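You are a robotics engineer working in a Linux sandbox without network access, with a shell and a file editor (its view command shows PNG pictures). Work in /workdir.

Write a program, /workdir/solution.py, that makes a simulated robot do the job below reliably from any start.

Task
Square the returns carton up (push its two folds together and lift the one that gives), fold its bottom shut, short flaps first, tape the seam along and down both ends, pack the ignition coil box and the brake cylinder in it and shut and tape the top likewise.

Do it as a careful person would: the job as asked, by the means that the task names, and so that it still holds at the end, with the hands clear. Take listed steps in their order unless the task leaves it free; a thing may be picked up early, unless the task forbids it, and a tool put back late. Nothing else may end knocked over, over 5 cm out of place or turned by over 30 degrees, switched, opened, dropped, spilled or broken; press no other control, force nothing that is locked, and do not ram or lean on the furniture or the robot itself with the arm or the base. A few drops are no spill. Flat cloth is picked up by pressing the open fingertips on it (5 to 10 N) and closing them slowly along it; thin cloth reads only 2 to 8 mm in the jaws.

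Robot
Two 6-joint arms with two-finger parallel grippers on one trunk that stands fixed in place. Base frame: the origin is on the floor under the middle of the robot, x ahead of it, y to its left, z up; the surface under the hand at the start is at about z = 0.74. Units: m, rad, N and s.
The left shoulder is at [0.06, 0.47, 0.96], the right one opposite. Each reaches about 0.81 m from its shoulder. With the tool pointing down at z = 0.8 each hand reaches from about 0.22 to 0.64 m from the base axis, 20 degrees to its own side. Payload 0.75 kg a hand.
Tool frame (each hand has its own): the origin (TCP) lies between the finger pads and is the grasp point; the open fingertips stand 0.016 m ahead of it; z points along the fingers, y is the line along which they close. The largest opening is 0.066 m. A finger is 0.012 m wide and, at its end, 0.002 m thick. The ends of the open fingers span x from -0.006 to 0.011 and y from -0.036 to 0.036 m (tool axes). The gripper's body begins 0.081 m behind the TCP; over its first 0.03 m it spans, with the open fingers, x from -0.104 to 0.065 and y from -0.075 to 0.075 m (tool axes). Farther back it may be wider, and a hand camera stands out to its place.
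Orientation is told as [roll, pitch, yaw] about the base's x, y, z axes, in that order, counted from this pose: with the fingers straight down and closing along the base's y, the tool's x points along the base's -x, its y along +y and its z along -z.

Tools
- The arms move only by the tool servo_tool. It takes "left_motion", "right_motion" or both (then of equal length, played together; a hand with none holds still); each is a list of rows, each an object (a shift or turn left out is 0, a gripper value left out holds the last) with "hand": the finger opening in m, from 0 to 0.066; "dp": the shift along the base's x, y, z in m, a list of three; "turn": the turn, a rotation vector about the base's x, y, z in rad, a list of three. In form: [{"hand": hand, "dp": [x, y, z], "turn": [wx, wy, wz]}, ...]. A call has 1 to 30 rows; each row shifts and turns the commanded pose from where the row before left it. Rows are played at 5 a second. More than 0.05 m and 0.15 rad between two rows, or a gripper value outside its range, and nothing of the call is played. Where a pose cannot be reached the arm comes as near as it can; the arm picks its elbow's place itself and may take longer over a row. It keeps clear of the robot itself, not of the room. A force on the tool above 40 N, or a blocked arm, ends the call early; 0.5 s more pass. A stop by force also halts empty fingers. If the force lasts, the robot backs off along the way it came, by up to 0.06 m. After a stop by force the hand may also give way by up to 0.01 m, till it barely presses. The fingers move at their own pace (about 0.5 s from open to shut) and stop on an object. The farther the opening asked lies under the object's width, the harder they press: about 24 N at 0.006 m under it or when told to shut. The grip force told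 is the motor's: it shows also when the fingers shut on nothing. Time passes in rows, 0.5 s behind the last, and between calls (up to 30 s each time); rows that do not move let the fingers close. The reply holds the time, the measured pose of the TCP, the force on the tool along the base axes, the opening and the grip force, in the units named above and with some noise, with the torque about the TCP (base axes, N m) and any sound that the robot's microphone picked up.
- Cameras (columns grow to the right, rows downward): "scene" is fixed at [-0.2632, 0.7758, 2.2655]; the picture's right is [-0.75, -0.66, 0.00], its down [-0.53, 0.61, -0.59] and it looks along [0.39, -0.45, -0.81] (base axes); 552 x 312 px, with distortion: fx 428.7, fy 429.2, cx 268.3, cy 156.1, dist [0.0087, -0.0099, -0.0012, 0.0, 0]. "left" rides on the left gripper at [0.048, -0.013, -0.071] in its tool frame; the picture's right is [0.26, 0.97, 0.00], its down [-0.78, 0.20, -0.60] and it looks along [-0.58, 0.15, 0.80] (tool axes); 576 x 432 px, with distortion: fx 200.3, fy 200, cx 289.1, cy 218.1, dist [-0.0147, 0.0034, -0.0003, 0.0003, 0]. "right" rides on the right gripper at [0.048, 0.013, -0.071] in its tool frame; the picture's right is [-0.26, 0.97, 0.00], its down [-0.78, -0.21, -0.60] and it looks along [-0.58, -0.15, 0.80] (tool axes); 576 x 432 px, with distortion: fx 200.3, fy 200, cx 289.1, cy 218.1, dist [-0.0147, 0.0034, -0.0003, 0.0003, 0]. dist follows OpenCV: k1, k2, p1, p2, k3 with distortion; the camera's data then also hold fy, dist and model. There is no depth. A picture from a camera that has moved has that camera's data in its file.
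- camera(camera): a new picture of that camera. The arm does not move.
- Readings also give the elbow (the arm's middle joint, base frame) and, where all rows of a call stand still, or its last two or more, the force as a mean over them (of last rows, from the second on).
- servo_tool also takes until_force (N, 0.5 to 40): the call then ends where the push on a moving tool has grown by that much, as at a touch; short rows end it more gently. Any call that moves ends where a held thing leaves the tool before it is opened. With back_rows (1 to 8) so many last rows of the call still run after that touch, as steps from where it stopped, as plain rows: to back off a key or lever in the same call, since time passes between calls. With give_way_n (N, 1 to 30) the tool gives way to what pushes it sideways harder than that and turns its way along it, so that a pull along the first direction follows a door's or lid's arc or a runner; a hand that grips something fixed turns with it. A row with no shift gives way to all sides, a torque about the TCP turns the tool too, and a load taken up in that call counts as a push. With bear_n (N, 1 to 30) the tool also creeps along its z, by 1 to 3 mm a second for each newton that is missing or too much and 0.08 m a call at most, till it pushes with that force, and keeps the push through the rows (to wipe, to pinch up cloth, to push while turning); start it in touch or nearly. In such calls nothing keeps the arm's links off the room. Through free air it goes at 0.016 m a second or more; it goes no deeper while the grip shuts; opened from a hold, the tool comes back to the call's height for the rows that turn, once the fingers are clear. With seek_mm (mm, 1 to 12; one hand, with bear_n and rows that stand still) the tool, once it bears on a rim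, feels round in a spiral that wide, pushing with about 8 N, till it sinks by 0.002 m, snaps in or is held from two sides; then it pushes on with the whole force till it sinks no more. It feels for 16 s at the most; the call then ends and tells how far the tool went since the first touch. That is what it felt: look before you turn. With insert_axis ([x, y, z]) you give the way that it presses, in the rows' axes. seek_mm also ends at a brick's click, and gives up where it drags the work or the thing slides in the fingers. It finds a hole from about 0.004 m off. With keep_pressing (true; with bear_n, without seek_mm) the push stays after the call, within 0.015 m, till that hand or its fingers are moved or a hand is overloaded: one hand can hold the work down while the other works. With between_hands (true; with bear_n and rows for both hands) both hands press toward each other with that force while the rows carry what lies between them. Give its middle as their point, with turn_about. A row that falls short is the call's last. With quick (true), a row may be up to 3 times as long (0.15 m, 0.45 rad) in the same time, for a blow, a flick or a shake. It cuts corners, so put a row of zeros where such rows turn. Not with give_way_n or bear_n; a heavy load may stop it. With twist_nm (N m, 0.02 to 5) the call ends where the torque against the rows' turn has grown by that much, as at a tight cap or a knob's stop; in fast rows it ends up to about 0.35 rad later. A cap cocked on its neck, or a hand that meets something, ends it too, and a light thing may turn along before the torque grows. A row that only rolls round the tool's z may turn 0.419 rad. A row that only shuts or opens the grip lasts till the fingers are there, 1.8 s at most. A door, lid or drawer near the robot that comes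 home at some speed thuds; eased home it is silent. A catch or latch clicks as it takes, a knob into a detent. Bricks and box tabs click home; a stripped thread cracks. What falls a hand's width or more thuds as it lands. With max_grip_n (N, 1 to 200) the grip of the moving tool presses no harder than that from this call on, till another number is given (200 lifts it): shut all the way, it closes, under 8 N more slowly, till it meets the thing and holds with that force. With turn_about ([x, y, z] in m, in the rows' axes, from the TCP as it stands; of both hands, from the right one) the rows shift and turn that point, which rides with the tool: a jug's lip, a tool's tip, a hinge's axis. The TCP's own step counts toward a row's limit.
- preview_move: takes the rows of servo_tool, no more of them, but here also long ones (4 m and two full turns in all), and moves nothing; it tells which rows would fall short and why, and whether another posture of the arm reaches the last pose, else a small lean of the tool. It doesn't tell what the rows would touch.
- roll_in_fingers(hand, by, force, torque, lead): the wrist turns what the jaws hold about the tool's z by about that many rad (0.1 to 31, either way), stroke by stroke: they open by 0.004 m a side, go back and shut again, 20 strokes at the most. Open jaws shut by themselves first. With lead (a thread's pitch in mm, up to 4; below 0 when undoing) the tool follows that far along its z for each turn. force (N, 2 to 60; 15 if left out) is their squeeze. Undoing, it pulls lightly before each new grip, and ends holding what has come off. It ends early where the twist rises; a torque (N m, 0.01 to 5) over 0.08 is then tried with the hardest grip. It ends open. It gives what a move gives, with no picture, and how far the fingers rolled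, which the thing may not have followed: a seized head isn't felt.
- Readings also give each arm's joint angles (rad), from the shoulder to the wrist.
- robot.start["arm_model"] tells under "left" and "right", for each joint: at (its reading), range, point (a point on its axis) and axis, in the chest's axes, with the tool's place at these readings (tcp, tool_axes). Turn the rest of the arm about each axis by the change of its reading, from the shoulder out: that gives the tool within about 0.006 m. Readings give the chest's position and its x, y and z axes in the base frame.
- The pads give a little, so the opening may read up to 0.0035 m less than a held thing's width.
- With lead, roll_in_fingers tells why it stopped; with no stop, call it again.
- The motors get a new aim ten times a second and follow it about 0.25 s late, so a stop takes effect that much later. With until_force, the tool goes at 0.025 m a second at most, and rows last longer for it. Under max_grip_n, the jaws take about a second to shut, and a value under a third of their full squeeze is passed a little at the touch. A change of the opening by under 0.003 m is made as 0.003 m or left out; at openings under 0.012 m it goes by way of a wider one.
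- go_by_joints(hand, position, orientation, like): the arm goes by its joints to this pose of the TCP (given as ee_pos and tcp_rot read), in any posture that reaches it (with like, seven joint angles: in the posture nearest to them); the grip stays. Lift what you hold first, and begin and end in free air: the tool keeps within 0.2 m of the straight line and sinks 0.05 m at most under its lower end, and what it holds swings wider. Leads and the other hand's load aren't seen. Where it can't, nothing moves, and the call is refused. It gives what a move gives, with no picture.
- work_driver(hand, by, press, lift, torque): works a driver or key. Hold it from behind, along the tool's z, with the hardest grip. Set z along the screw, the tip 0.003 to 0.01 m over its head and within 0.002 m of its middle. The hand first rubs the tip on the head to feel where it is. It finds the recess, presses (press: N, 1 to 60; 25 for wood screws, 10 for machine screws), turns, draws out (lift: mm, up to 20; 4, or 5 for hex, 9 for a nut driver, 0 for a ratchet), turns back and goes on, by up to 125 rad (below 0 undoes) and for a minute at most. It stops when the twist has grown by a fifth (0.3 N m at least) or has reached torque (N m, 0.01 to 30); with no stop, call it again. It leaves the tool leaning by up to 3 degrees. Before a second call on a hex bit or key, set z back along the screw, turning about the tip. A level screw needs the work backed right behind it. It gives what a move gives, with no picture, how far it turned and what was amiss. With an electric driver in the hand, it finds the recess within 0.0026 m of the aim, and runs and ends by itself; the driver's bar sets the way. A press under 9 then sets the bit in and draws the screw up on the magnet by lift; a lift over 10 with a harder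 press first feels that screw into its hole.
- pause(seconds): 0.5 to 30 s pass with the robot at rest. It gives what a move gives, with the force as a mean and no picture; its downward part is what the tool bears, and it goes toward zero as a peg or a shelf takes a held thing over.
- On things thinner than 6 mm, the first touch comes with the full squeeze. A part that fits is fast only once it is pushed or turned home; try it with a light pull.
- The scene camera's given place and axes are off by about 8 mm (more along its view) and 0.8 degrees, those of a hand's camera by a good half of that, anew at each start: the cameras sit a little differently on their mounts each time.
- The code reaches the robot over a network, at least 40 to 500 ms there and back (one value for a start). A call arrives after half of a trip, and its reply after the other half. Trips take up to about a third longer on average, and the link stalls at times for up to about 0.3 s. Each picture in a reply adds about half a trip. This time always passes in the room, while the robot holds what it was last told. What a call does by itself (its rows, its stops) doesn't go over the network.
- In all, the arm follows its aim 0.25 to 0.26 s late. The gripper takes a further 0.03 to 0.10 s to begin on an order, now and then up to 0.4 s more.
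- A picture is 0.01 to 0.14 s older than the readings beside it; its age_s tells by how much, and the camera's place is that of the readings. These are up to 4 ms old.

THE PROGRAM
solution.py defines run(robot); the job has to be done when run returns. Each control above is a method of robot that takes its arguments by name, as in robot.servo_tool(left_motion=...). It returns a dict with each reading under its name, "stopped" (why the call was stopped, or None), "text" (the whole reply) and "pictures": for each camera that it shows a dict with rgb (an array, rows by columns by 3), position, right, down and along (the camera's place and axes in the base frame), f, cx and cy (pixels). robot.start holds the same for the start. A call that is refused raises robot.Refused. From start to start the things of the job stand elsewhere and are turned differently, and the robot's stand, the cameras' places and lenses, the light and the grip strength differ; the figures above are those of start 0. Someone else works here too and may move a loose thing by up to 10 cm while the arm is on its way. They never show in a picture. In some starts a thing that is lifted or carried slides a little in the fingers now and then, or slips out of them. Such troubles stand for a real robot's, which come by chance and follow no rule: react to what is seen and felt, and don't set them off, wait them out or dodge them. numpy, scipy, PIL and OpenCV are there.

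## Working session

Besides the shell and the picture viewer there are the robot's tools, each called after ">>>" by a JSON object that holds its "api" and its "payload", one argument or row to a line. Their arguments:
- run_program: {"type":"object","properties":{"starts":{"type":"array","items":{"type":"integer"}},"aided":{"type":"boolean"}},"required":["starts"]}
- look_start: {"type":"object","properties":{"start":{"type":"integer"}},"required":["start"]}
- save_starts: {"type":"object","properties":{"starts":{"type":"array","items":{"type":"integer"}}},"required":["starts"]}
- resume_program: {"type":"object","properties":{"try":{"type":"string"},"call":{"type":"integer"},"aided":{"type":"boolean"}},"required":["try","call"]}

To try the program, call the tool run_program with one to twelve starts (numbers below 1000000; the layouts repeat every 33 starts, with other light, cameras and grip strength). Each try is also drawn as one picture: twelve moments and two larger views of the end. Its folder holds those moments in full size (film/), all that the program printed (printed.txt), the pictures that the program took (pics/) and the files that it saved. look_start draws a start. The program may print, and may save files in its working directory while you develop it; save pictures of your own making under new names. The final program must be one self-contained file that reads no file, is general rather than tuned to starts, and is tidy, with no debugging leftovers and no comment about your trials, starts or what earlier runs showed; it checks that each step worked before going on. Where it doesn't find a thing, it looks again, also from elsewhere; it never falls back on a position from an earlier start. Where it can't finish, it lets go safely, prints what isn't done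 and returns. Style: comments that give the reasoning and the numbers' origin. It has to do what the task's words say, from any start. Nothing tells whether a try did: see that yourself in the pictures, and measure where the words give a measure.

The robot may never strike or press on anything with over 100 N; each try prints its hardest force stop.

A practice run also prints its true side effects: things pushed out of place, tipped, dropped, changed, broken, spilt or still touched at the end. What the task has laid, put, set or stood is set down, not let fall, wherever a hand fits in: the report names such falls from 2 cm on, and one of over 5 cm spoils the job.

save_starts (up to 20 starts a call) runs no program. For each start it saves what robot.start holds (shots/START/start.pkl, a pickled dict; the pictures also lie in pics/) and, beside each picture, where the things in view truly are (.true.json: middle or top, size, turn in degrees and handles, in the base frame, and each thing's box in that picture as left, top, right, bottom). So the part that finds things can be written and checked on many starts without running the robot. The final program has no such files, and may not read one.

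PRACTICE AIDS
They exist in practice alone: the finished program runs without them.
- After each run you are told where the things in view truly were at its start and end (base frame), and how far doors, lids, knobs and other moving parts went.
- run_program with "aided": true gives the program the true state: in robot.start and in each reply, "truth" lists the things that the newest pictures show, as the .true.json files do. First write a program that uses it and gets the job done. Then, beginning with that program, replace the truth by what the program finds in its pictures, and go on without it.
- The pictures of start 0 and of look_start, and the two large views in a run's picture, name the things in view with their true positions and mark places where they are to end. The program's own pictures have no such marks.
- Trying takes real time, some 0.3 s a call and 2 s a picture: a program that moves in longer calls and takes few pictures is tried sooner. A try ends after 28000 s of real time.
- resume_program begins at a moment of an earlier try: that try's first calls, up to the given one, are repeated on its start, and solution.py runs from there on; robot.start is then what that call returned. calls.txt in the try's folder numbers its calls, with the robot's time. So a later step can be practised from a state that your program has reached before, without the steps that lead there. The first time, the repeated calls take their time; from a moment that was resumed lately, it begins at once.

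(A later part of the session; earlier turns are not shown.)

```bash
cd /workdir; cat src/p5_tube.py src/p6_flaps.py
```

```text
# ---------------------------------------------------------------------------------------------- the carton's tube

def tip_at(origin, point, R):
    """The tool's pose with the end of its fingers at this point and these axes, both told in a thing's frame."""
    p, F = origin
    return backed((p + F @ point, F @ R), TIP)


def end_holds(middle, yaw, turned=0, lean=0, out=0., up=Z):
    """Both hands' poses on the carton's end walls. Their cameras point away from 'up', which turns with it."""
    origin = middle, about(Z, yaw) @ about(Y, turned)
    return {h: tip_at(origin, .022 * up + Y * side * (LONG / 2 + BOARD + out), about(X, side * lean) @ frame(-Y * side, -up))
            for h, side in SIDE.items()}


class Tube(Workplace):

    def see_carton(self, *options):
        """Keeps the option that best fits two pictures, or more from elsewhere if it does not fit well."""
        hands = [h for h in SIDE if h not in self.holding]
        target, views = self.carton.pose()[0] + Z * .04, []
        for turned, elevation, distance, span in ((50, 46, .34, (.05, .05, 0)), (95, 38, .36, (.1, .1, 20)),
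                                                  (15, 65, .45, (.2, .2, 60))):
            ways = [(h, 180 - turned * SIDE[h]) for h in hands] + [(LEFT, 125 - turned)] * (len(hands) == 1)
            views += [self.look(h, target, azimuth, elevation, distance) for h, azimuth in ways]
            match, tried = Match(views, [cardboard], 4, DECK * (not self.carton.standing)), copy.deepcopy(options or [self.carton])
            scores = [option.search(match, span) for option in tried]
            fits = [(*tried[i].fit(views), i) for i in np.argsort(scores)[-3:] if scores[i] >= max(scores) - 300]
            hits, misses, i = max(fits, key=lambda fit: fit[0] - fit[1])
            best = tried[i]
            LOG('  see_carton', round(hits / (hits + misses + 1e-6), 2), hits, [int(f[0] - f[1]) for f in fits])
            if hits > max(40, 1.5 * misses):
                self.carton = best
                self.model()
                self.park(*hands)
                return best
        raise Trouble('the carton is not found')

    def stands_at(self, spot, within):
        """A degree of yaw counts as 2 mm."""
        return norm((self.carton.state[[0, 1, 3]] - spot) * V(1, 1, .002)) < within

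    def in_carton(self, spot):
        p, R = self.carton.pose()
        return self.carton.standing and (abs((spot[:2] - p[:2]) @ R[:2, :2]) < V(SHORT, LONG) / 2).all()

    def flat_spot(self):
        """Where to square the carton: 0.345 m ahead lets its flaps rise clear of the deck, and 0.175 m to the
        right leaves the left side of the table to the parts. It is shifted where the leaflet or the gun is near."""
        room = stack([PLATFORM, self.things['leaflet'], self.things[self.gun.name]])

        def score(spot):
            flat = Carton(*spot)
            gaps = [box_distance(outline_points((*flat.pose(), V(.136, .205, .004))), room)[:, 1:].min()]
            for h, side in SIDE.items():
                q = self.arm[h].joints(tip_at(on_table(*spot), Y * side * .217, frame(heading(-90 * side, -50), -X)))
                gaps.append(-1 if q is None else self.gap(h, q, 0, room))
            return min(*gaps, .025) - norm((spot - V(.345, -.175, 0)) * V(.2, .05, .0003))

        return max(map(np.array, itertools.product((.33, .345), np.arange(-.235, -.05, .02), range(-20, 21, 5))), key=score)

    def drag_way(self, h, y, goal):
        """The poses of open fingertips over the flat carton, this far from its middle, here and at the goal. They
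        keep as near its centre line as the deck and the reach allow; None where they do not."""
        gap = self.clearance(h, OPEN, carton=False)
        for ahead, lean in itertools.product((0, .04, -.04, .08, -.08), (0, 15)):
            way = []
            for spot in (self.carton.state[[0, 1, 3]], goal):
                point = chain(on_table(*spot), (V(ahead, y, .014), DOWN))[0]
                outward = unit((point - self.arm[h].shoulder) * V(1, 1, 0))
                way.append(backed((point, about(np.cross(outward, Z), lean) @ frame(-Z, -outward)), TIP))
            if all(self.arm[h].spare(pose) > .01 and gap(self.arm[h].joints(pose)) > .012
                   for pose in (*way, shifted(way[0], Z * .05))):
                return way

    def drag_flat(self, goal):
        """Slides the flat carton under the fingertips, which grip it better than the table does (0.55 times the
        load). Only two hands can turn it; where the left one does not reach, the right one brings it nearer."""
        ways = {h: self.drag_way(h, .16 * side, goal) for h, side in SIDE.items()}
        if None in ways.values():
            goal = np.r_[goal[:2], self.carton.state[3]]
            ways = {RIGHT: self.drag_way(RIGHT, 0, goal)}
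        if None in ways.values():
            raise Trouble('the flat carton cannot be reached')
        for h, (start, _) in ways.items():
            self.travel(h, shifted(start, Z * .05), OPEN)
        self.to({h: shifted(start, Z * .006) for h, (start, _) in ways.items()}, .008)
        self.touch(ways, reach=.02)
        self.press({h: 5 * unit(end[0] - start[0]) - 10 * Z for h, (start, end) in ways.items()})
        self.to({h: (V(*end[0][:2], self.aim[h][0][2]), end[1]) for h, (_, end) in ways.items()}, .01)
        self.press({h: -3 * Z for h in ways})
        self.by({h: Z * .05 for h in ways}, .015, free=True)
        self.carton.state[[0, 1, 3]] = goal

    def folds(self):
        """A frame on the table at the lying carton's left fold, and where in it the right fold is at an angle."""
        p, R = self.carton.pose()
        origin = V(*p[:2], TABLE) + R @ Y * (LONG + SHORT * math.cos(rad(self.carton.state[4]))) / 2, R
        return origin, lambda angle: V(0, -LONG - SHORT * math.cos(rad(angle)), BOARD + SHORT * math.sin(rad(angle)))

    def set_fold(self, origin, angle):
        self.carton.state[:2] = (origin[0] - origin[1] @ Y * (LONG + SHORT * math.cos(rad(angle))) / 2)[:2]
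        self.carton.state[4] = angle

    def fingertips_down(self, origin, places):
        """Sets shut fingertips on the table just outside these places; gives their poses moved in to the places."""
        poses = {h: tip_at(origin, place, frame(heading(-90 * SIDE[h], -50), -X)) for h, place in places.items()}
        out = {h: SIDE[h] * origin[1][:, 1] for h in places}
        for h in places:
            self.travel(h, shifted(poses[h], .012 * out[h] + .04 * Z), 0)
        self.to({h: shifted(poses[h], .008 * out[h] + .006 * Z) for h in places}, .006)
        self.touch(places)
        return {h: (V(*poses[h][0][:2], self.aim[h][0][2]), poses[h][1]) for h in places}

    def open_flat(self, height=.0084, force=22):
        """Pushes the two folds together and lifts the right one, which gives. The push has a lever of only
        3.5 mm on the creases, so it must go into the lower board on the left and the upper one on the right."""
        origin, fold = self.folds()
        R = origin[1]
        poses = self.fingertips_down(origin, {LEFT: Y * .003, RIGHT: Y * (fold(2)[1] - .003)})

        def lifted(angle):
            return shifted(poses[RIGHT], Z * height + R @ (fold(angle) - fold(2)))

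        self.to({LEFT: shifted(poses[LEFT], R @ V(0, .004, .001)), RIGHT: shifted(lifted(2), -.004 * R[:, 1])}, .003,
                free=True)
        self.settle([RIGHT])
        for angle, push in ((2, 3), (2, 10), (3, force), (12, force), (25, .6 * force), (40, 6), (55, 4), (70, 3), (85, 3)):
            self.to({LEFT: poses[LEFT], RIGHT: lifted(angle)}, .006, push={h: -push * SIDE[h] * R[:, 1] for h in SIDE})
        self.hold([RIGHT], 20)
        self.through({RIGHT: [shifted(lifted(a), -.004 * Z) for a in (70, 55, 40, 28)]}, .008, push={RIGHT: 0 * Z})
        self.by({h: R @ V(0, .04 * SIDE[h], .01) for h in SIDE}, .01, free=True)
        self.by({h: Z * .08 for h in SIDE}, free=True)
        self.set_fold(origin, 25)

    def overfold(self):
        """The creases spring back by about 45 degrees, so the tube is folded on to its stop at 135. The open jaws
        straddle the right fold. Past upright the left hand has to make way, and then only the table's friction
        (0.55 times the load) bears the creases' 7 to 14 N; hence the hard press."""
        origin, fold = self.folds()
        R, start = origin[1], self.carton.state[4]

        def straddle(angle, back=0.):
            axes, half = frame(heading(90, -max(45, angle / 2)), -X), rad(max(angle, 90) / 2)
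            depth = OPEN / 2 / math.tan(half) - BOARD / math.sin(half)
            return tip_at(origin, fold(angle) + (depth - back) * axes[:, 2], axes)

        stop = self.fingertips_down(origin, {LEFT: Y * .005})[LEFT]
        self.to({LEFT: shifted(stop, Z * .001)}, .003)
        self.travel(RIGHT, straddle(start, .07), OPEN)
        self.to({RIGHT: straddle(start, .01)}, .01, free=True)
        self.through({RIGHT: [straddle(a, .005) for a in np.linspace(start, max(start, 75), 5)]}, .008, push={RIGHT: 3 * R[:, 1]})
        self.through({RIGHT: [straddle(a) for a in (85, 92)]}, .006, push={RIGHT: 6 * R[:, 1] - 23 * Z})
        self.hold([RIGHT], 15)
        self.by({LEFT: R @ V(0, .04, .04)}, .02, free=True)
        self.by({LEFT: R @ V(0, .1, .1)}, free=True)
        self.through({RIGHT: [straddle(a) for a in (105, 115, 125, 135)]}, .006, push={RIGHT: 3 * R[:, 1] - 15 * Z})
        self.hold([RIGHT], 25)
        self.through({RIGHT: [straddle(a) for a in (125, 115, 105, 97)]}, .006, push={RIGHT: -3 * Z})
        self.to({RIGHT: straddle(88, .01)}, .004, free=True)
        self.to({RIGHT: straddle(88, .08)}, .015, free=True)
        self.set_fold(origin, 88)

    def carry(self, spot, angle=0):
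        """Takes the carton between both hands by its end walls, turns it by the angle about its long axis (at 90
        the side that faces the robot goes up) and stands it on the spot. The left hand is open and the right one shut,
        since three points always bear where four may not; the left fingertips lie 66 mm apart, so their friction
        turns the carton. Near the table the hands lean, by less than the 15 degrees up to which the tips grip."""
        c = self.carton
        p, flip = c.pose()[0], abs(angle) == 180
        new = Carton(*spot, True, c.state[4], *c.state[5:].reshape(2, 4)[::-1 if angle else 1])
        goal, hands = new.pose()[0], functools.partial(end_holds, up=-Z if flip else Z)

        def squeeze(yaw):
            return {h: -12 * side * heading(yaw + 90, 0) for h, side in SIDE.items()}

        yaw, high = c.state[3], TABLE + .2 if angle else p[2] + .006
        lean = (20, -12) if flip else (12, 0) if angle else (12, 12)
        for h, pose in hands(p + Z * .01, yaw, 0, lean[0], .04).items():
            self.travel(h, pose, OPEN * (h == LEFT))
        self.to(hands(p - Z * .005, yaw, 0, lean[0], .008), .01, free=True)
        self.to(hands(p, yaw, 0, lean[0]), .002, push=squeeze(yaw))
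        if (self.lag(RIGHT) - self.lag(LEFT)) @ heading(yaw + 90, 0) > .018:
            raise Trouble('the carton is not between the hands')
        self.to(hands(V(*p[:2], high), yaw, 0, 0 if angle else 12), .012)
        for share in np.linspace(0, 1, 4)[1:]:
            now = yaw + share * (spot[2] - yaw)
            self.to(hands(V(*(p + share * (goal - p))[:2], high), now, share * angle, 0 if angle else 12), .015,
                    push=squeeze(now))
        self.to(hands(goal + Z * (.015 if angle else .005), spot[2], angle, lean[1]), .01)
        self.to(hands(goal - Z * .004, spot[2], angle, lean[1]), .003)
        self.to(hands(goal, spot[2], angle, lean[1], .01), .003, free=True)
        self.to(hands(goal + Z * .02, spot[2], angle, lean[1], .05), .015, free=True)
        self.carton = new


# ---------------------------------------------------------------------------------------------- the flaps

END, EDGE = (LONG + BOARD) / 2, (SHORT + BOARD) / 2  # from the middle to the hinges of the short and long flaps


class Flaps(Tube):

    def top(self):
        """A frame in the middle of the standing carton's upper end, level with the long flaps' hinges."""
        p, R = self.carton.pose()
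        return p + Z * HINGE[0], R

    def fold_pair(self, poses, normal, start, angles, wait):
        """Folds two flaps at once, so that the pushes cancel. poses(angle, radius) are the hands' on the flaps, and
        they push along normal(hand, angle). A hand that stays behind would slide to the hinge and lose its lever,
        so it then pushes harder. A crease keeps 0.6 of its angle once it has been held for some seconds."""
        for h, pose in poses(start, .08).items():
            self.travel(h, shifted(pose, Z * .05), 0)
        self.to(poses(start), .012, free=True)
        force = dict.fromkeys(SIDE, 6.)
        for angle in angles:
            self.to(poses(angle), .006, push={h: force[h] * normal(h, angle) for h in SIDE})
            behind = {h: -self.lag(h) @ normal(h, angle) for h in SIDE}
            LOG('   fold', angle, np.round([*force.values()], 1), np.round([*behind.values()], 3))
            if max(behind.values()) > .03:
                raise Trouble('a flap jams')
            force = {h: np.clip(force[h] + 400 * behind[h], 3, 15) for h in SIDE}
        self.hold(SIDE, 5 * wait)
        self.through({h: [poses(a)[h] for a in np.linspace(angles[-1], .4 * angles[-1], 4)] for h in SIDE}, .008, free=True)
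        self.by({h: Z * .1 + .02 * side * self.top()[1][:, 1] for h, side in SIDE.items()}, .02, free=True)

    def fold_short_flaps(self):
        """Folded to 154 degrees, which upright fingers just allow, they stay flat by themselves."""
        top = self.top()

        def poses(angle, radius=.05):
            point = V(0, END, HINGE[1] - HINGE[0]) + radius * heading(-90, 90 - angle) + .005 * heading(90, angle)
            lean = np.interp(angle, (60, 130), (25, 0))
            return {h: tip_at(top, point * V(1, side, 1), frame(heading(-90 * side, lean - 90), -Y * side))
                    for h, side in SIDE.items()}

        self.fold_pair(poses, lambda h, angle: -top[1] @ heading(90 * SIDE[h], angle), -18,
                       (15, 45, 75, 105, 130, 145, 156), 8)
        self.carton = self.carton.but(short=92)

    def fold_long_flaps(self, sense=1):
        """Inward, or with sense -1 outward, which makes room for the gripper. The left hand takes the near flap and
        the right hand the far one, each leaning to its own side."""
        top, now = self.top(), self.carton.state[[9 + FAR, 9 + NEAR]]

        def poses(angle, radius=.068):
            point = V(-EDGE, -.015, 0) + radius * heading(0, 90 - angle) + .005 * sense * heading(180, angle)
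            return {h: tip_at(top, point * V(side, side, 1), frame(heading(-90 * side, -48 if sense > 0 else -62), Z))
                    for h, side in SIDE.items()}

        if sense > 0:
            start, angles = now.min() - 16, [a for a in (-15, -2, 10, 18, 26, 34, 42, 52, 64, 77, 90) if a > now.min()]
        else:
            start, angles = now.max() + 14, (-8, -20, -32, -45)
        self.fold_pair(poses, lambda h, angle: -sense * top[1] @ heading(90 + 90 * SIDE[h], angle), start, angles, 12)
        self.carton = self.carton.but(long=.6 * angles[-1])

    def on_seam(self, height):
        return tip_at(self.top(), V(0, .045, height), frame(heading(-90, -46), Z))

    def on_near_flap(self, height):
        return tip_at(self.top(), V(-.064, .05, height), frame(-heading(140, 42), -Z))

    def hold_flaps(self):
        """The left hand's open fingers come down on both long flaps and press them flat."""
        self.travel(LEFT, self.on_seam(.08), OPEN)
        self.to({LEFT: self.on_seam(.055)}, .01, free=True)
        self.to({LEFT: self.on_seam(.006)}, .005, push={LEFT: -14 * Z})
        self.carton = self.carton.but(long=90)

    def anchor(self):
        """The left hand presses on the near flap, out of the gun's way, so that the carton does not slide."""
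        self.travel(LEFT, self.on_near_flap(.04), 0)
        self.to({LEFT: self.on_near_flap(.011)}, .008, free=True)
        self.to({LEFT: self.on_near_flap(.005)}, .001, push={LEFT: -20 * Z})
```

```bash
cd /workdir; cat src/p7_gun.py
```

```text
# ---------------------------------------------------------------------------------------------- the tape gun

def held(grasp):
    """The gun's frame in the tool's axes. It pivots about the line of the jaws (0: along the fingers), may lie
    shifted along its x and z, and has about 6 degrees of swing either way between the fingers."""
    pivot, x, z, swing = grasp
    R = about(Y, pivot) @ frame(-X, Z) @ about(Z, swing)
    return -R @ V(x, 0, z), R


# Only with the gun pivoted this far does the arm reach both end walls.
PIVOT = 39

# Ways of the roller's middle: y and z from the middle of the top, the slope of the handle, the push in y and z, and
# the swing that this push gives the gun. The roller touches the top at z = 0.014 and the end walls at y = 0.136;
# tape sticks from about 5 N on. The push is taken off before each corner, or the roller would jump there.
TACK = [(-.075, .03, 72, 0, 0, 0), (-.075, .014, 72, 0, -9, 0), (-.11, .014, 72, -2, -9, 3), (-.143, .014, 72, 0, 0, 0),
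        (-.141, -.012, 72, 0, 0, 0), (-.138, -.022, 72, 3, -3, 0)]
UP_LEFT_WALL = [(.136, -.04, 95, -6, 0, 8), (.136, -.022, 94, -6, 2, 8), (.136, -.005, 92, -6, 2, 8)]
HARDER = V(0, 0, 0, -1.5, 0, 1)
# The handle sinks on the way, since the blade would else meet the right edge and cut too soon.
ALONG_SEAM = [(.136, -.002, 88, -3, 2, 2), (.136, .016, 85, -2, 2, 2), (.126, .025, 80, -3, 1, 2), (.11, .023, 78, -3, 0, 2),
              (.11, .014, 78, -3, -9, 2), (.03, .014, 70, -3, -9, 3), (-.04, .014, 62, -3, -9, 5),
              (-.09, .014, 48, -3, -8, 6), (-.113, .014, 38, -3, -6, 6), (-.114, .015, 37, -2, -1, 1),
              (-.136, .018, 36, -1, 0, 0), (-.146, .006, 35, 0, 0, 0), (-.143, -.011, 35, 0, 0, 0)]
DOWN_RIGHT_WALL = [(-.137, -.011, 35, 5, 0, 0), (-.137, -.011, 35, 8, 0, -3), (-.137, -.011, 35, 10, 0, -6),
                   (-.137, -.03, 35, 10, -3, -6), (-.137, -.05, 35, 10, -3, -6)]


class Gun(Flaps):

    tilt = PIVOT + 21

    def set_grasp(self, grasp):
        self.grasp, (p, R) = grasp, held(grasp)
        balls = V((-.04, 0, 0, .022), (.05, 0, 0, .03), (*ROLL, .058), (.19, -.015, 0, .035), (*ROLLER, .028))
        self.load[RIGHT] = np.c_[p + balls[:, :3] @ R.T, balls[:, 3]]
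        self.nose[RIGHT], self.burden[RIGHT] = p + R @ ROLLER, (4.5 * Z, p + R @ V(.11, .01, 0))

    def see_grasp(self):
        """Measures how the gun sits, in its hand's own picture and in one taken by the other hand."""
        def solids(grasp):
            return placed(chain(self.pose(RIGHT), held(grasp)), GUN)

        self.travel(RIGHT, self.gun_at(-.075, .12, 72))
        p, R = chain(self.pose(RIGHT), held(self.grasp))
        views = [self.picture(RIGHT), self.look(LEFT, p + R @ ROLL, 80, 35, .25)]
        views[0].hidden, views[1].hidden = [], self.hiding(LEFT, loads=False)
        match = Match(views, self.gun.colours, 2)
        grasp, _ = match.best(solids, self.grasp, V(6, .01, .006, 4), V(24, 0, 0, 0))
        LOG('  see_grasp', np.round(grasp * V(1, 1e3, 1e3, 1), 1), round(match.covered(solids(grasp)).mean(), 2)); self.guntell()
        if match.covered(solids(grasp)).mean() < .3:
            raise Trouble('the tape gun does not sit in the hand as it should')
        self.set_grasp(grasp * V(1, 1, 1, 0))

    def see_gun(self):
        self.see_thing(RIGHT, self.gun, [GUN_AREA, (V(.5, -.4, 0), (.3, .45, 180))], rolls=(0, 180))

    def take_gun(self):
        """Takes the handle from behind and above."""
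        self.park(LEFT)
        self.see_gun()
        if self.gun_place is None:
            self.gun_place = self.gun.spot
        grasp = V(-65, .008, .008, 0) if self.gun.roll == 0 else V(65, .008, -.008, 0)
        pose = chain(self.gun.pose(), inverse(held(grasp)))
        self.travel(RIGHT, shifted(pose, Z * .09), .05)
        self.to({RIGHT: shifted(pose, Z * .045)}, .015, free=True)
        self.still_there(RIGHT, self.gun)
        self.settle([RIGHT])
        self.to({RIGHT: pose}, .01, free=True)
        self.grip({RIGHT: 0}, 5)
        if not .015 < self.width(RIGHT) < .027:  # the handle is 22 mm thick
            self.grip({RIGHT: .05})
            raise Trouble('the tape gun is not between the fingers')
        self.holding.add(RIGHT)
        del self.things[self.gun.name]
        self.by({RIGHT: Z * .12}, .012)
        self.set_grasp(V(-10, *grasp[1:]))

    def hang_gun(self):
        """Leans the hand back, which undoes the pivoting."""
        self.through({RIGHT: [(V(.4, -.61, 1.08), about(Y, -lean) @ DOWN) for lean in (self.grasp[0], -20)]}, .012)
        self.set_grasp(V(10, 0, 0, 0))

    def tilt_gun(self):
        """The gun's weight pivots it in the jaws till it hangs within 15 to 41 degrees of straight down, by how
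        hard they grip."""
        def pose(angle):
            return V(.5, -.58, np.interp(angle, (25, 40, 70, 90), (1.06, 1.08, 1.22, 1.3))), about(Y, -angle) @ DOWN

        for angle in np.linspace(max(25, self.grasp[0]), self.tilt, 4):
            self.to({RIGHT: pose(angle)}, .012)
        self.hold([RIGHT], 5)
        self.set_grasp(V(PIVOT, 0, -.008, 0))
        self.gun_aside()

    def gun_aside(self):
        self.travel(RIGHT, (V(.45, -.55, 1.15), about(Y, -self.grasp[0]) @ DOWN))

    def way_home(self):
        """Poses that lay the gun down: its front is drawn back over the table, 2 cm for each cm that the hand sinks,
        so that it cannot jam. Only once it lies flatter than 45 degrees does the hand rise upright."""
        shift = np.clip(.52 - norm(self.gun_place[:2] - self.arm[RIGHT].shoulder[:2]), -.14, .04)
        places = (shift + .1, .33, 55), (shift + .1, .275, 55), (shift - .06, .19, 55), (shift / 2 - .03, .115, 44), (.004, .037, 25)
        return [chain(on_table(*self.gun_place), (V(x, 0, z), about(Y, -lean) @ DOWN)) for x, z, lean in places]

    def put_gun_back(self):
        self.hang_gun()
        self.through({RIGHT: self.way_home()[:2]}, .012, free=True)
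        self.through({RIGHT: self.way_home()[2:]}, .008, push={RIGHT: 0 * Z})
        self.burden[RIGHT] = 0 * Z, 0 * Z
        self.settle([RIGHT], .003)
        self.by({RIGHT: -.008 * Z}, .004)
        self.let_go(RIGHT)
        self.grip({RIGHT: .05}, 4)
        self.by({RIGHT: Z * .09}, .015, free=True)
        self.gun.spot, self.gun.roll = self.gun_place, 0
        self.things[self.gun.name] = self.gun.box()

    def gun_at(self, y, z, slope, swing=0):
        """The tool's pose with the roller's middle here over the seam, and the handle rising at this slope."""
        R = frame(X, heading(90, -slope))
        grasp = self.grasp + V(0, 0, 0, swing)
        return chain(chain(self.top(), (V(0, y, z) - R @ ROLLER, R)), inverse(held(grasp)))

    def roll(self, rows, until=None):
        """Takes the roller along the rows, or till that sound: tape rips off the roll and snaps when it parts.
        After a mishap the tape is torn off while the left hand still holds the carton down."""
        for y, z, slope, sideways, upward, swing in rows:
            self.heard = ''
            try:
                self.to({RIGHT: self.gun_at(y, z, slope, swing)}, .005, push={RIGHT: self.top()[1] @ V(0, sideways, upward)})
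            except Trouble:
                self.press({LEFT: -15 * Z})
                self.fly((1.2 * y, z + .01, slope), (1.2 * y, .04, np.clip(slope, 60, 80)), (-.21, .08, 65))
                raise
            if until and until in self.heard:
                return True

    def fly(self, *places):
        self.through({RIGHT: [self.gun_at(*place) for place in places]}, .015, free=True)

    def lift_left(self):
        self.press({LEFT: -2 * Z})
        self.by({LEFT: V(0, .015, .06)}, .01, free=True)

    def tack(self):
        """A short piece of tape keeps the flaps shut, so that the left hand can leave the seam."""
        self.hold_flaps()
        self.fly((-.075, .04, 72))
        self.roll(TACK, until='snap')
        self.fly((-.16, 0, 72), (-.17, .08, 72))
        self.lift_left()

    def tape_seam(self):
        """One strip from 5 cm down the left wall over the top to 5 cm down the right wall, where the handle is
        raised till the blade cuts."""
        self.anchor()
        self.fly((.1, .06, 76), (.16, .035, 80), (.16, -.04, 93))
        self.roll([(.138, -.04, 95, -3, 0, 2)])
        for more in np.arange(4)[:, None] * HARDER:
            if self.roll(UP_LEFT_WALL[:1] + more, until='rip'):
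                break
        else:
            raise Trouble('the tape does not stick')
        self.roll([*(UP_LEFT_WALL[1:] + more), *ALONG_SEAM, *DOWN_RIGHT_WALL])
        self.roll([(-.137, -.05, slope, 9, 0, -6) for slope in (48, 55, 62)], until='snap')
        self.fly((-.15, -.05, 55), (-.19, -.02, 60), (-.21, .08, 65))
        self.lift_left()

    def reach_to_spare(self, spot, grasp=V(PIVOT, 0, -.008, 0)):
        """For taping the carton at this spot, and for carrying it there and away."""
        trial = copy.copy(self)
        trial.carton, trial.grasp = copy.deepcopy(self.carton), grasp
        trial.carton.state[[0, 1, 3]] = spot
        poses = [(RIGHT, trial.gun_at(*row[:3], row[5])) for row in [*(UP_LEFT_WALL + HARDER), *ALONG_SEAM, *DOWN_RIGHT_WALL][::2]]
        poses += [(RIGHT, trial.gun_at(.16, -.04, 93)), (LEFT, trial.on_seam(.08)), (LEFT, trial.on_near_flap(.04))]
        for out in (0, .05):
            poses += end_holds(trial.carton.pose()[0], spot[2], 0, 12, out).items()
        return min(self.arm[h].spare(pose) for h, pose in poses)

    def taping_spot(self):
        """The spot on the table and before the leaflet that leaves the arms the most reach to spare."""
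        room = stack([*DECK, *(box for box in self.things.values() if not self.in_carton(box[0]))])

        def score(spot):
            points, spare = outline_points((*on_table(*spot), V(EDGE, END, 0))), self.reach_to_spare(spot)
            if spare < 0:
                return spare
            holds = end_holds(V(*spot[:2], self.carton.state[2]), spot[2], 0, 12, .04)
            return min(spare, box_distance(points, room).min(), points[:, 0].min() + .02 - self.table.near_edge(),
                       self.gap(RIGHT, self.arm[RIGHT].joints(holds[RIGHT]), 0, room) + .015)

        spots = itertools.product(np.arange(.32, .41, .015), np.arange(-.21, -.15, .01), range(3, 19, 3))
        return max(map(np.array, spots), key=score)

    def tape_gaps(self):
        """The stretches with two neighbouring points where no picture shows tape on both sides of the middle. Tape
        is yellower than the board beside it, but not where it glares, hence the many directions."""
        p, R = self.top()
        stretches = {'along the seam': (Z, [(0, y, .002) for y in np.linspace(-.115, .115, 24)])}
        for h, side in SIDE.items():
            stretches[f'down the {h} end'] = side * Y, [(0, side * END, -z) for z in (.012, .02, .028, .036)]
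        taped = {name: np.zeros((2, len(points)), bool) for name, (_, points) in stretches.items()}
        for (turned, elevation, y), h in itertools.product(((95, 35, .1), (110, 65, .04), (40, 62, 0), (60, 40, .08)), SIDE):
            view = self.look(h, p + R @ Y * y * SIDE[h], 180 - turned * SIDE[h], elevation, .3)
            self.park(h)
            for name, (normal, points) in stretches.items():
                across = p + (V(*points) + V(-.05, -.008, .008, .05)[:, None, None] * X) @ R.T
                yellow, shown = view.at(view.yellow, across), view.at(view.gains(cardboard, 1), across) != 0
                if unit(view.pose[0] - across[1].mean(0)) @ R @ normal > .25:
                    taped[name] |= shown[1:3] & shown[::3] & (yellow[1:3] - yellow[::3] > .2)
            LOG('  tape', *(''.join('.:#'[int(b)] for b in t.sum(0)) for t in taped.values()))
            gaps = [name for name, found in taped.items() if not (found[:, 1:] | found[:, :-1]).all()]
            if not gaps:
                break
        return gaps
```

```bash
cd /workdir; cat src/p8_parts.py src/p3_things.py
```

```text
# ---------------------------------------------------------------------------------------------- the two parts

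# The height of the middle, how far beyond it the fingertips go, how far the hand may lean across the part, the
# opening, the part's width and the grip. 12 N bears the coil box and spares its thin card.
HOLDS = {'ignition coil box': (.028, 0, (0,), OPEN, .05, 12), 'brake cylinder': (.019, .006, (0, -10, 10, -20, 20), .05, .033, 20)}
FLOOR = .006  # the carton's bottom is one or two boards thick


class Parts(Gun):

    def grasps(self, part):
        """Poses of the hand in the part's frame, each with a cost for being far from upright."""
        height, depth, leans, *_ = HOLDS[part.name]
        return [(1e-4 * (abs(tilt) + 2 * abs(lean)),
                 tip_at((Z * height, about(Z, half) @ about(X, lean)), -depth * Z, about(Y, tilt) @ DOWN))
                for half in (0, 180) for tilt in (0, -15, 15, -30, 30, -45, 45, -58, 58) for lean in leans]

    def way_down(self, part, spot, grasp, room):
        """How much room the hand and the part have on their best straight way to this spot, and its two ends.
        Into the carton it begins above the flaps, which reach 0.19 m high."""
        inside, opening = self.in_carton(spot), HOLDS[part.name][3]
        end = shifted(chain(on_table(*spot), grasp), Z * FLOOR * inside)
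        body, best = outline_points(chain(on_table(*spot), part.bounds[:2]) + part.bounds[2:]), (-1, None, None)
        for rise in [V(0, y, .215) for y in (0, .03, .06)] if inside else [.04 * Z - .05 * end[1][:, 2]]:
            shifts = np.linspace(0 * Z, rise, 7 if inside else 3)
            qs = [self.arm[LEFT].joints(shifted(end, shift)) for shift in shifts]
            if all(q is not None for q in qs) and self.gap(LEFT, qs[0], opening, stack([TABLE_TOP])) > 0:
                gap = min(*(self.gap(LEFT, q, opening, room) for q in qs), .025,
                          box_distance((body + shifts[:, None]).reshape(-1, 3), room).min())
                if gap > best[0]:
                    best = gap, shifted(end, rise), end
        return best

    def plan(self, part, goals):
        """The ways down to the part and to the best of the goals (cost, spot) with one and the same grasp, or None."""
        boards = [b for b in zip(*self.carton.boards()) if b[0][2] > TABLE + .02 or not self.carton.standing]
        others = [box for name, box in self.things.items() if name != part.name and not self.in_carton(box[0])]
        room = stack([*DECK, *boards, *others])
        picks = [(cost, grasp, self.way_down(part, part.spot, grasp, room)) for cost, grasp in self.grasps(part)]
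        best, found = -1, None
        for (price, spot), (cost, grasp, pick) in itertools.product(sorted(goals, key=lambda goal: goal[0]), picks):
            if pick[0] > .002 and pick[0] - price - cost > best:
                place = self.way_down(part, spot, grasp, room)
                score = min(pick[0], place[0]) - price - cost
                if place[0] > .002 and score > best:
                    best, found = score, (grasp, pick[1:], place[1:], spot)
        LOG('  plan', part.name, part.spot, found and (found[3], round(best, 4), np.round(found[0][1][:, 2], 2)))
        return found

    def free_spots(self, part, keep_out):
        """Goals on the table, clear of the boxes in keep_out. Up to 0.53 m out an upright hand can take the part."""
        others = stack([box for name, box in self.things.items() if name != part.name] + [PLATFORM])
        goals = []
        for spot in itertools.product(np.arange(.26, .73, .02), np.arange(.08, .56, .02), range(0, 180, 30)):
            reach = norm(self.arm[LEFT].shoulder[:2] - spot[:2])
            if .28 < reach < .68:
                middle, axes, half = part.box(spot)
                points = outline_points((middle, axes, half))
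                if (self.table.top[self.table.index(outline_points((middle, axes, half + .01)))].all()
                        and box_distance(points, keep_out).min() > 0 and box_distance(points, others).min() > .035):
                    goals.append((.1 * max(reach - .53, 0) + .02 * (.56 - spot[1]), V(*spot)))
        return goals

    def move_part(self, part, grasp, pick, place, spot):
        *_, opening, width, force = HOLDS[part.name]
        self.park(RIGHT)
        self.travel(LEFT, pick[0], opening)
        self.still_there(LEFT, part)
        self.settle([LEFT])
        self.to({LEFT: pick[1]}, .01, free=True)
        self.grip({LEFT: 0}, 8, max_grip_n=force)
        self.hold([LEFT], 1, max_grip_n=force)
        if not width - .008 < self.width(LEFT) < width + .008:
            self.grip({LEFT: opening}, max_grip_n=200)
            self.to({LEFT: pick[0]}, .015, free=True)
            raise Trouble(f'the {part.name} is not between the fingers')
        (p, R), (middle, _, half) = inverse(grasp), part.bounds
        self.load[LEFT] = V(*[(*p + R @ (middle + X * x * half[0]), norm(half[1:])) for x in (-.6, 0, .6)])
        self.holding.add(LEFT)
        self.way_back = part, pick
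        del self.things[part.name]
        self.to({LEFT: pick[0]}, .012, free=True)
        self.set_down(part, place)
        part.spot = spot

    def set_down(self, part, way):
        """Lowers the part till it bears, which may be early if it has slid in the fingers."""
        self.travel(LEFT, way[0])
        self.to({LEFT: between(*way, 1 - .02 / (way[0][0] - way[1][0])[2])}, .012, free=True)
        self.to({LEFT: shifted(way[1], Z * .014)}, .004, free=True)
        self.settle([LEFT])
        self.touch([LEFT], reach=.03)
        self.let_go(LEFT)
        self.grip({LEFT: min(OPEN, self.width(LEFT) + .012)}, 4, max_grip_n=200)
        self.to({LEFT: way[0]}, .015, free=True)

    def retreat(self):
        """A part that is still in the hand goes back to where it was taken."""
        super().retreat()
        if LEFT in self.holding:
            with contextlib.suppress(Trouble):
                self.set_down(*self.way_back)

    def swing_round(self, part):
        """Far out the hand reaches only by pointing along the part. So one that lies crosswise is pushed at its
        farther end, which turns it about a point 25 mm beyond its middle."""
        p, R = part.pose()
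        outward = unit((p - self.arm[LEFT].shoulder) * V(1, 1, 0))
        along, across = (R[:, i] * np.sign(R[:, i] @ outward) for i in (0, 1))
        pivot, sense, half = p - .025 * along, np.sign(np.cross(along, across)[2]), part.bounds[2]
        lever = (.025 + half[0] - .014) * along - (half[1] + .003) * across + .02 * Z
        end, way = min(np.degrees(math.acos(min(along @ outward, 1))) - 15, 55), []
        for point in [pivot + lever - .025 * across] + [pivot + about(Z, sense * a) @ lever for a in np.linspace(0, end, 6)]:
            poses = [backed((point, frame(outward - Z * math.tan(rad(slope)), -Z)), TIP) for slope in range(65, 29, -3)]
            way += [pose for pose in poses for q in [self.arm[LEFT].joints(pose)] if q is not None and q[2] > .65][:1]
        if end < 10 or len(way) < 4:
            raise Trouble(f'the {part.name} is out of reach')
        self.travel(LEFT, shifted(backed(way[0], .03), .03 * Z), 0)
        self.still_there(LEFT, part)
        self.through({LEFT: way}, .006, free=True)
        self.to({LEFT: shifted(backed(way[-1], .03), .04 * Z)}, .012, free=True)

    def move_aside(self, part, keep_out):
        plan = self.plan(part, self.free_spots(part, keep_out))
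        if plan:
            self.move_part(part, *plan)
        else:
            self.swing_round(part)

    def see_packed(self, part):
        """Whether it lies in the carton; if so, it has its spot there."""
        seen, p = copy.copy(part), self.carton.pose()[0]
        seen.height, views = FLOOR, [self.look(h, V(*p[:2], TABLE), 90 * SIDE[h], 80, .36) for h in (RIGHT, LEFT)]
        others = [box for name, box in self.things.items() if name != part.name]
        quality = seen.locate(views, V(*p[:2], 0), (.07, .1, 90), self.table, others)
        LOG('  see_packed', part.name, seen.spot, round(quality, 2))
        if quality > .3:
            part.spot, self.things[part.name] = seen.spot, seen.box()
        return quality > .3


# ---------------------------------------------------------------------------------------------- the other things

CELL = .005


def green(view):
    return np.minimum((-.16 - view.red) / .08, (view.yellow + .05) / .1)


def red(view):
    return np.minimum((view.red - .4) / .15, (.55 - view.yellow) / .15)


def orange(view):
    """Tape is glossy, so bright and pale pixels do not speak against it."""
    glare = (view.light > np.median(view.light[view.light > 3.5]) + .1) & (view.red > -.12)
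    return np.maximum(np.minimum(view.red / .2, (view.yellow - .55) / .2), glare - 1.)


def blue(view):
    return (-.15 - view.yellow) / .15


def grey(view):
    return np.minimum(-np.maximum(green(view), blue(view)), (.4 - view.red - view.yellow) / .1)


def rounded(low, high, radius):
    """Points round a box with rounded edges."""
    ball = [unit(V(*d)) for d in itertools.product((-1, 0, 1), repeat=3) if any(d)]
    return (corners(block(V(*low) + radius, V(*high) - radius))[:, None] + radius * np.array(ball)).reshape(-1, 3)


def cylinder(start, end, radius):
    R = frame(V(*end) - start, V(.1, .2, .3))
    return np.array([V(*p) + radius * R @ heading(a, 0) for p in (start, end) for a in range(0, 360, 15)])


def placed(pose, solids):
    return [(pose[0] + points @ pose[1].T, colour) for points, colour in solids]


def on_table(x, y, yaw, height=0.):
    return V(x, y, TABLE + height), about(Z, yaw)


class Thing:
    """Lies at its spot (x, y, yaw), perhaps upside down. Its solids are told in its own frame, which is that high
    above the table."""

    def __init__(self, name, height, solids):
        self.name, self.height, self.solids, self.spot, self.roll = name, height, solids, None, 0
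        self.colours = list(dict.fromkeys(colour for _, colour in solids if colour))
        points = np.vstack([points for points, _ in solids])
        self.bounds = block(points.min(0), points.max(0))

    def pose(self, spot=None):
        return chain(on_table(*(self.spot if spot is None else spot), self.height), (0 * Z, about(X, self.roll)))

    def box(self, spot=None):
        return *chain(self.pose(spot), self.bounds[:2]), self.bounds[2]

    def plan(self, yaw):
        """Its coloured parts from above, in the cells of the table's map."""
        shape = np.zeros((81, 81), np.float32)
        for points, colour in placed(self.pose((0, 0, yaw)), self.solids):
            if colour:
                cv2.fillConvexPoly(shape, cv2.convexHull(np.int32(points[:, 1::-1] / CELL + 40.5)), 1)
        return shape

    def locate(self, views, near, span, table, others=(), rolls=(0,)):
        """Finds it within span of that spot: roughly in a plan of where the views agree on its colours, then in
        the four views that show it largest. Gives how well its colours show there, from -1 to 1."""
        def solids(spot):
            return placed(self.pose(spot), self.solids)

        match, level = Match(views, self.colours, 1, others), table.points + Z * (self.height + self.bounds[0][2])
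        votes = np.array([view.at(np.max(gains, 0), level) for view, gains in zip(views, match.gains)])
        plan = np.where(table.top, votes.sum(0) / (abs(votes).sum(0) + 1), -.3)
        outside, found = (abs(table.points[..., :2] - near[:2]) > span[:2]).any(-1), []
        for self.roll in rolls:
            yaws = near[2] + np.arange(-span[2], span[2] + 1, 10)
            scores = np.array([cv2.filter2D(plan, -1, self.plan(yaw)) - 1e6 * outside for yaw in yaws])
            k, i, j = np.unravel_index(scores.argmax(), scores.shape)
            spot = V(*table.points[i, j, :2], yaws[k])
            sizes = [abs(Match([view], self.colours, 4, others).covered(solids(spot))).sum() for view in views]
            match = Match([views[i] for i in np.argsort(sizes)[-4:]], self.colours, 1, others)
            spot, _ = match.best(solids, spot, V(.008, .008, 10), V(.008, .008, 10))
            gains = [match.covered([(points, c if c is colour else None) for points, c in solids(spot)])
                     for colour in self.colours]
            found.append((sum(g.sum() for g in gains), min(g.sum() / (abs(g).sum() + 200) for g in gains), self.roll, spot))
        _, quality, self.roll, self.spot = max(found)
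        return quality


# The shapes are measured in pictures. The tape gun's frame: x along the handle to the front, y toward the roll, z
# along the roll's axis, away from the side plate on which the gun lies.
ROLL, ROLLER = V(.131, .027, 0), V(.234, -.033, 0)
GUN = [(rounded((-.06, -.011, -.018), (.06, .011, .018), .007), red),
       (cylinder(ROLL - .024 * Z, ROLL + .026 * Z, .053), orange),
       (cylinder(ROLL + .026 * Z, ROLL + .027 * Z, .036), red),
       (cylinder(ROLLER - .026 * Z, ROLLER + .026 * Z, .012), None),
       (corners(block((.054, -.014, -.029), (.1, .04, -.026))), None),
       (V(*[(*corner, z) for corner in ((.1, -.014), (.1, .04), (.14, .04), (.24, -.02), (.24, -.04))
            for z in (-.029, -.026)]), None)]
COIL_BOX = [(corners(block((-.055, -.025, 0), (.055, .025, .055))), blue),
            (corners(block((-.04, -.013, .055), (.04, .013, .056))), None)]  # its white label
BRAKE_CYLINDER = [(np.vstack([cylinder((-x, 0, .019), (x, 0, .019), r) for x, r in ((.029, .0165), (.038, .011))]), grey),
                  (cylinder((-.046, 0, .019), (.046, 0, .019), .005), grey),
                  (corners(block((-.02, -.019, 0), (.02, .019, .005))), grey),
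                  (cylinder((0, 0, .035), (0, 0, .046), .005), None)]  # barrel, pins, foot and brass nipple


class TableMap:
    """In each cell: 1 where bare table was seen, -1 where only other things were, 0 where nothing was. The top is
    the convex hull of the table, less 15 mm for its side faces, which are green too."""

    def __init__(self, views):
        self.points = V(.1, -1.05, TABLE) + CELL * np.stack([*np.indices((180, 330)), np.zeros((180, 330))], -1)
        votes = np.array([view.at(view.gains(green, 1, DECK), self.points) for view in views])
        yes, no = (votes > .5).sum(0), (votes < -.5).sum(0)
        self.cells, square = np.where(yes >= 2, 1, -1 * (no >= 2)), np.ones((7, 7))
        sure = cv2.morphologyEx(np.uint8((yes >= 2) & (yes > no)), cv2.MORPH_OPEN, square)
        self.top = cv2.erode(cv2.fillConvexPoly(0 * sure, cv2.convexHull(cv2.findNonZero(sure)), 1), square) > 0

    def index(self, points):
        cell = np.clip(np.round((points - self.points[0, 0])[..., :2] / CELL), 0, V(*self.top.shape) - 1)
        return tuple(np.moveaxis(cell.astype(int), -1, 0))

    def near_edge(self):
        return self.points[(self.top[:, 130:230].mean(1) > .5).argmax(), 0, 0]

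    def leaflet(self):
        """Its foot is a line 0.42 m long with table before it and beside it. It leans back by 35 degrees."""
        around = np.mgrid[-.025:.05:.01, -.245:.25:.01, :1].reshape(3, -1).T
        signs = np.where((around[:, 0] > 0) & (abs(around[:, 1]) < .21), -1, 1)
        spot = V(.62, -.15, 0)
        for span, step in ((V(.2, .25, 30), V(.01, .025, 5)), (V(.012, .025, 5), V(.003, .005, 1))):
            xs, ys, yaws = (np.arange(*ends) for ends in zip(spot - span, spot + span + 1e-6, step))
            places = V(*itertools.product(xs, ys, [0]))
            scores = [self.cells[self.index(places[:, None] + around @ about(Z, yaw).T)] @ signs - 200 * places[:, 0]
                      for yaw in yaws]
            i, j = np.unravel_index(np.argmax(scores), np.shape(scores))
            spot = V(*places[j, :2], yaws[i])
        LOG('  leaflet foot', spot, np.max(scores) + 200 * spot[0])
        return spot


def outline_points(box):
    """Points all over a box, close enough together to tell its distance from another."""
    return box[0] + (V(*itertools.product((-1, -.5, 0, .5, 1), (-1, 0, 1), (-1, 1))) * box[2]) @ box[1].T


def leaflet_boxes(foot, half_width=.21):
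    """The leaning sheet, and the plate that it stands on, with 15 mm to spare all round."""
    return {'leaflet': (*chain(on_table(*foot), (V(.097, 0, .131), about(Y, 35))), V(.004, half_width, .162)),
            'plate': (*chain(on_table(*foot), (.1 * X, np.eye(3))), V(.11, half_width + .015, .003))}
```

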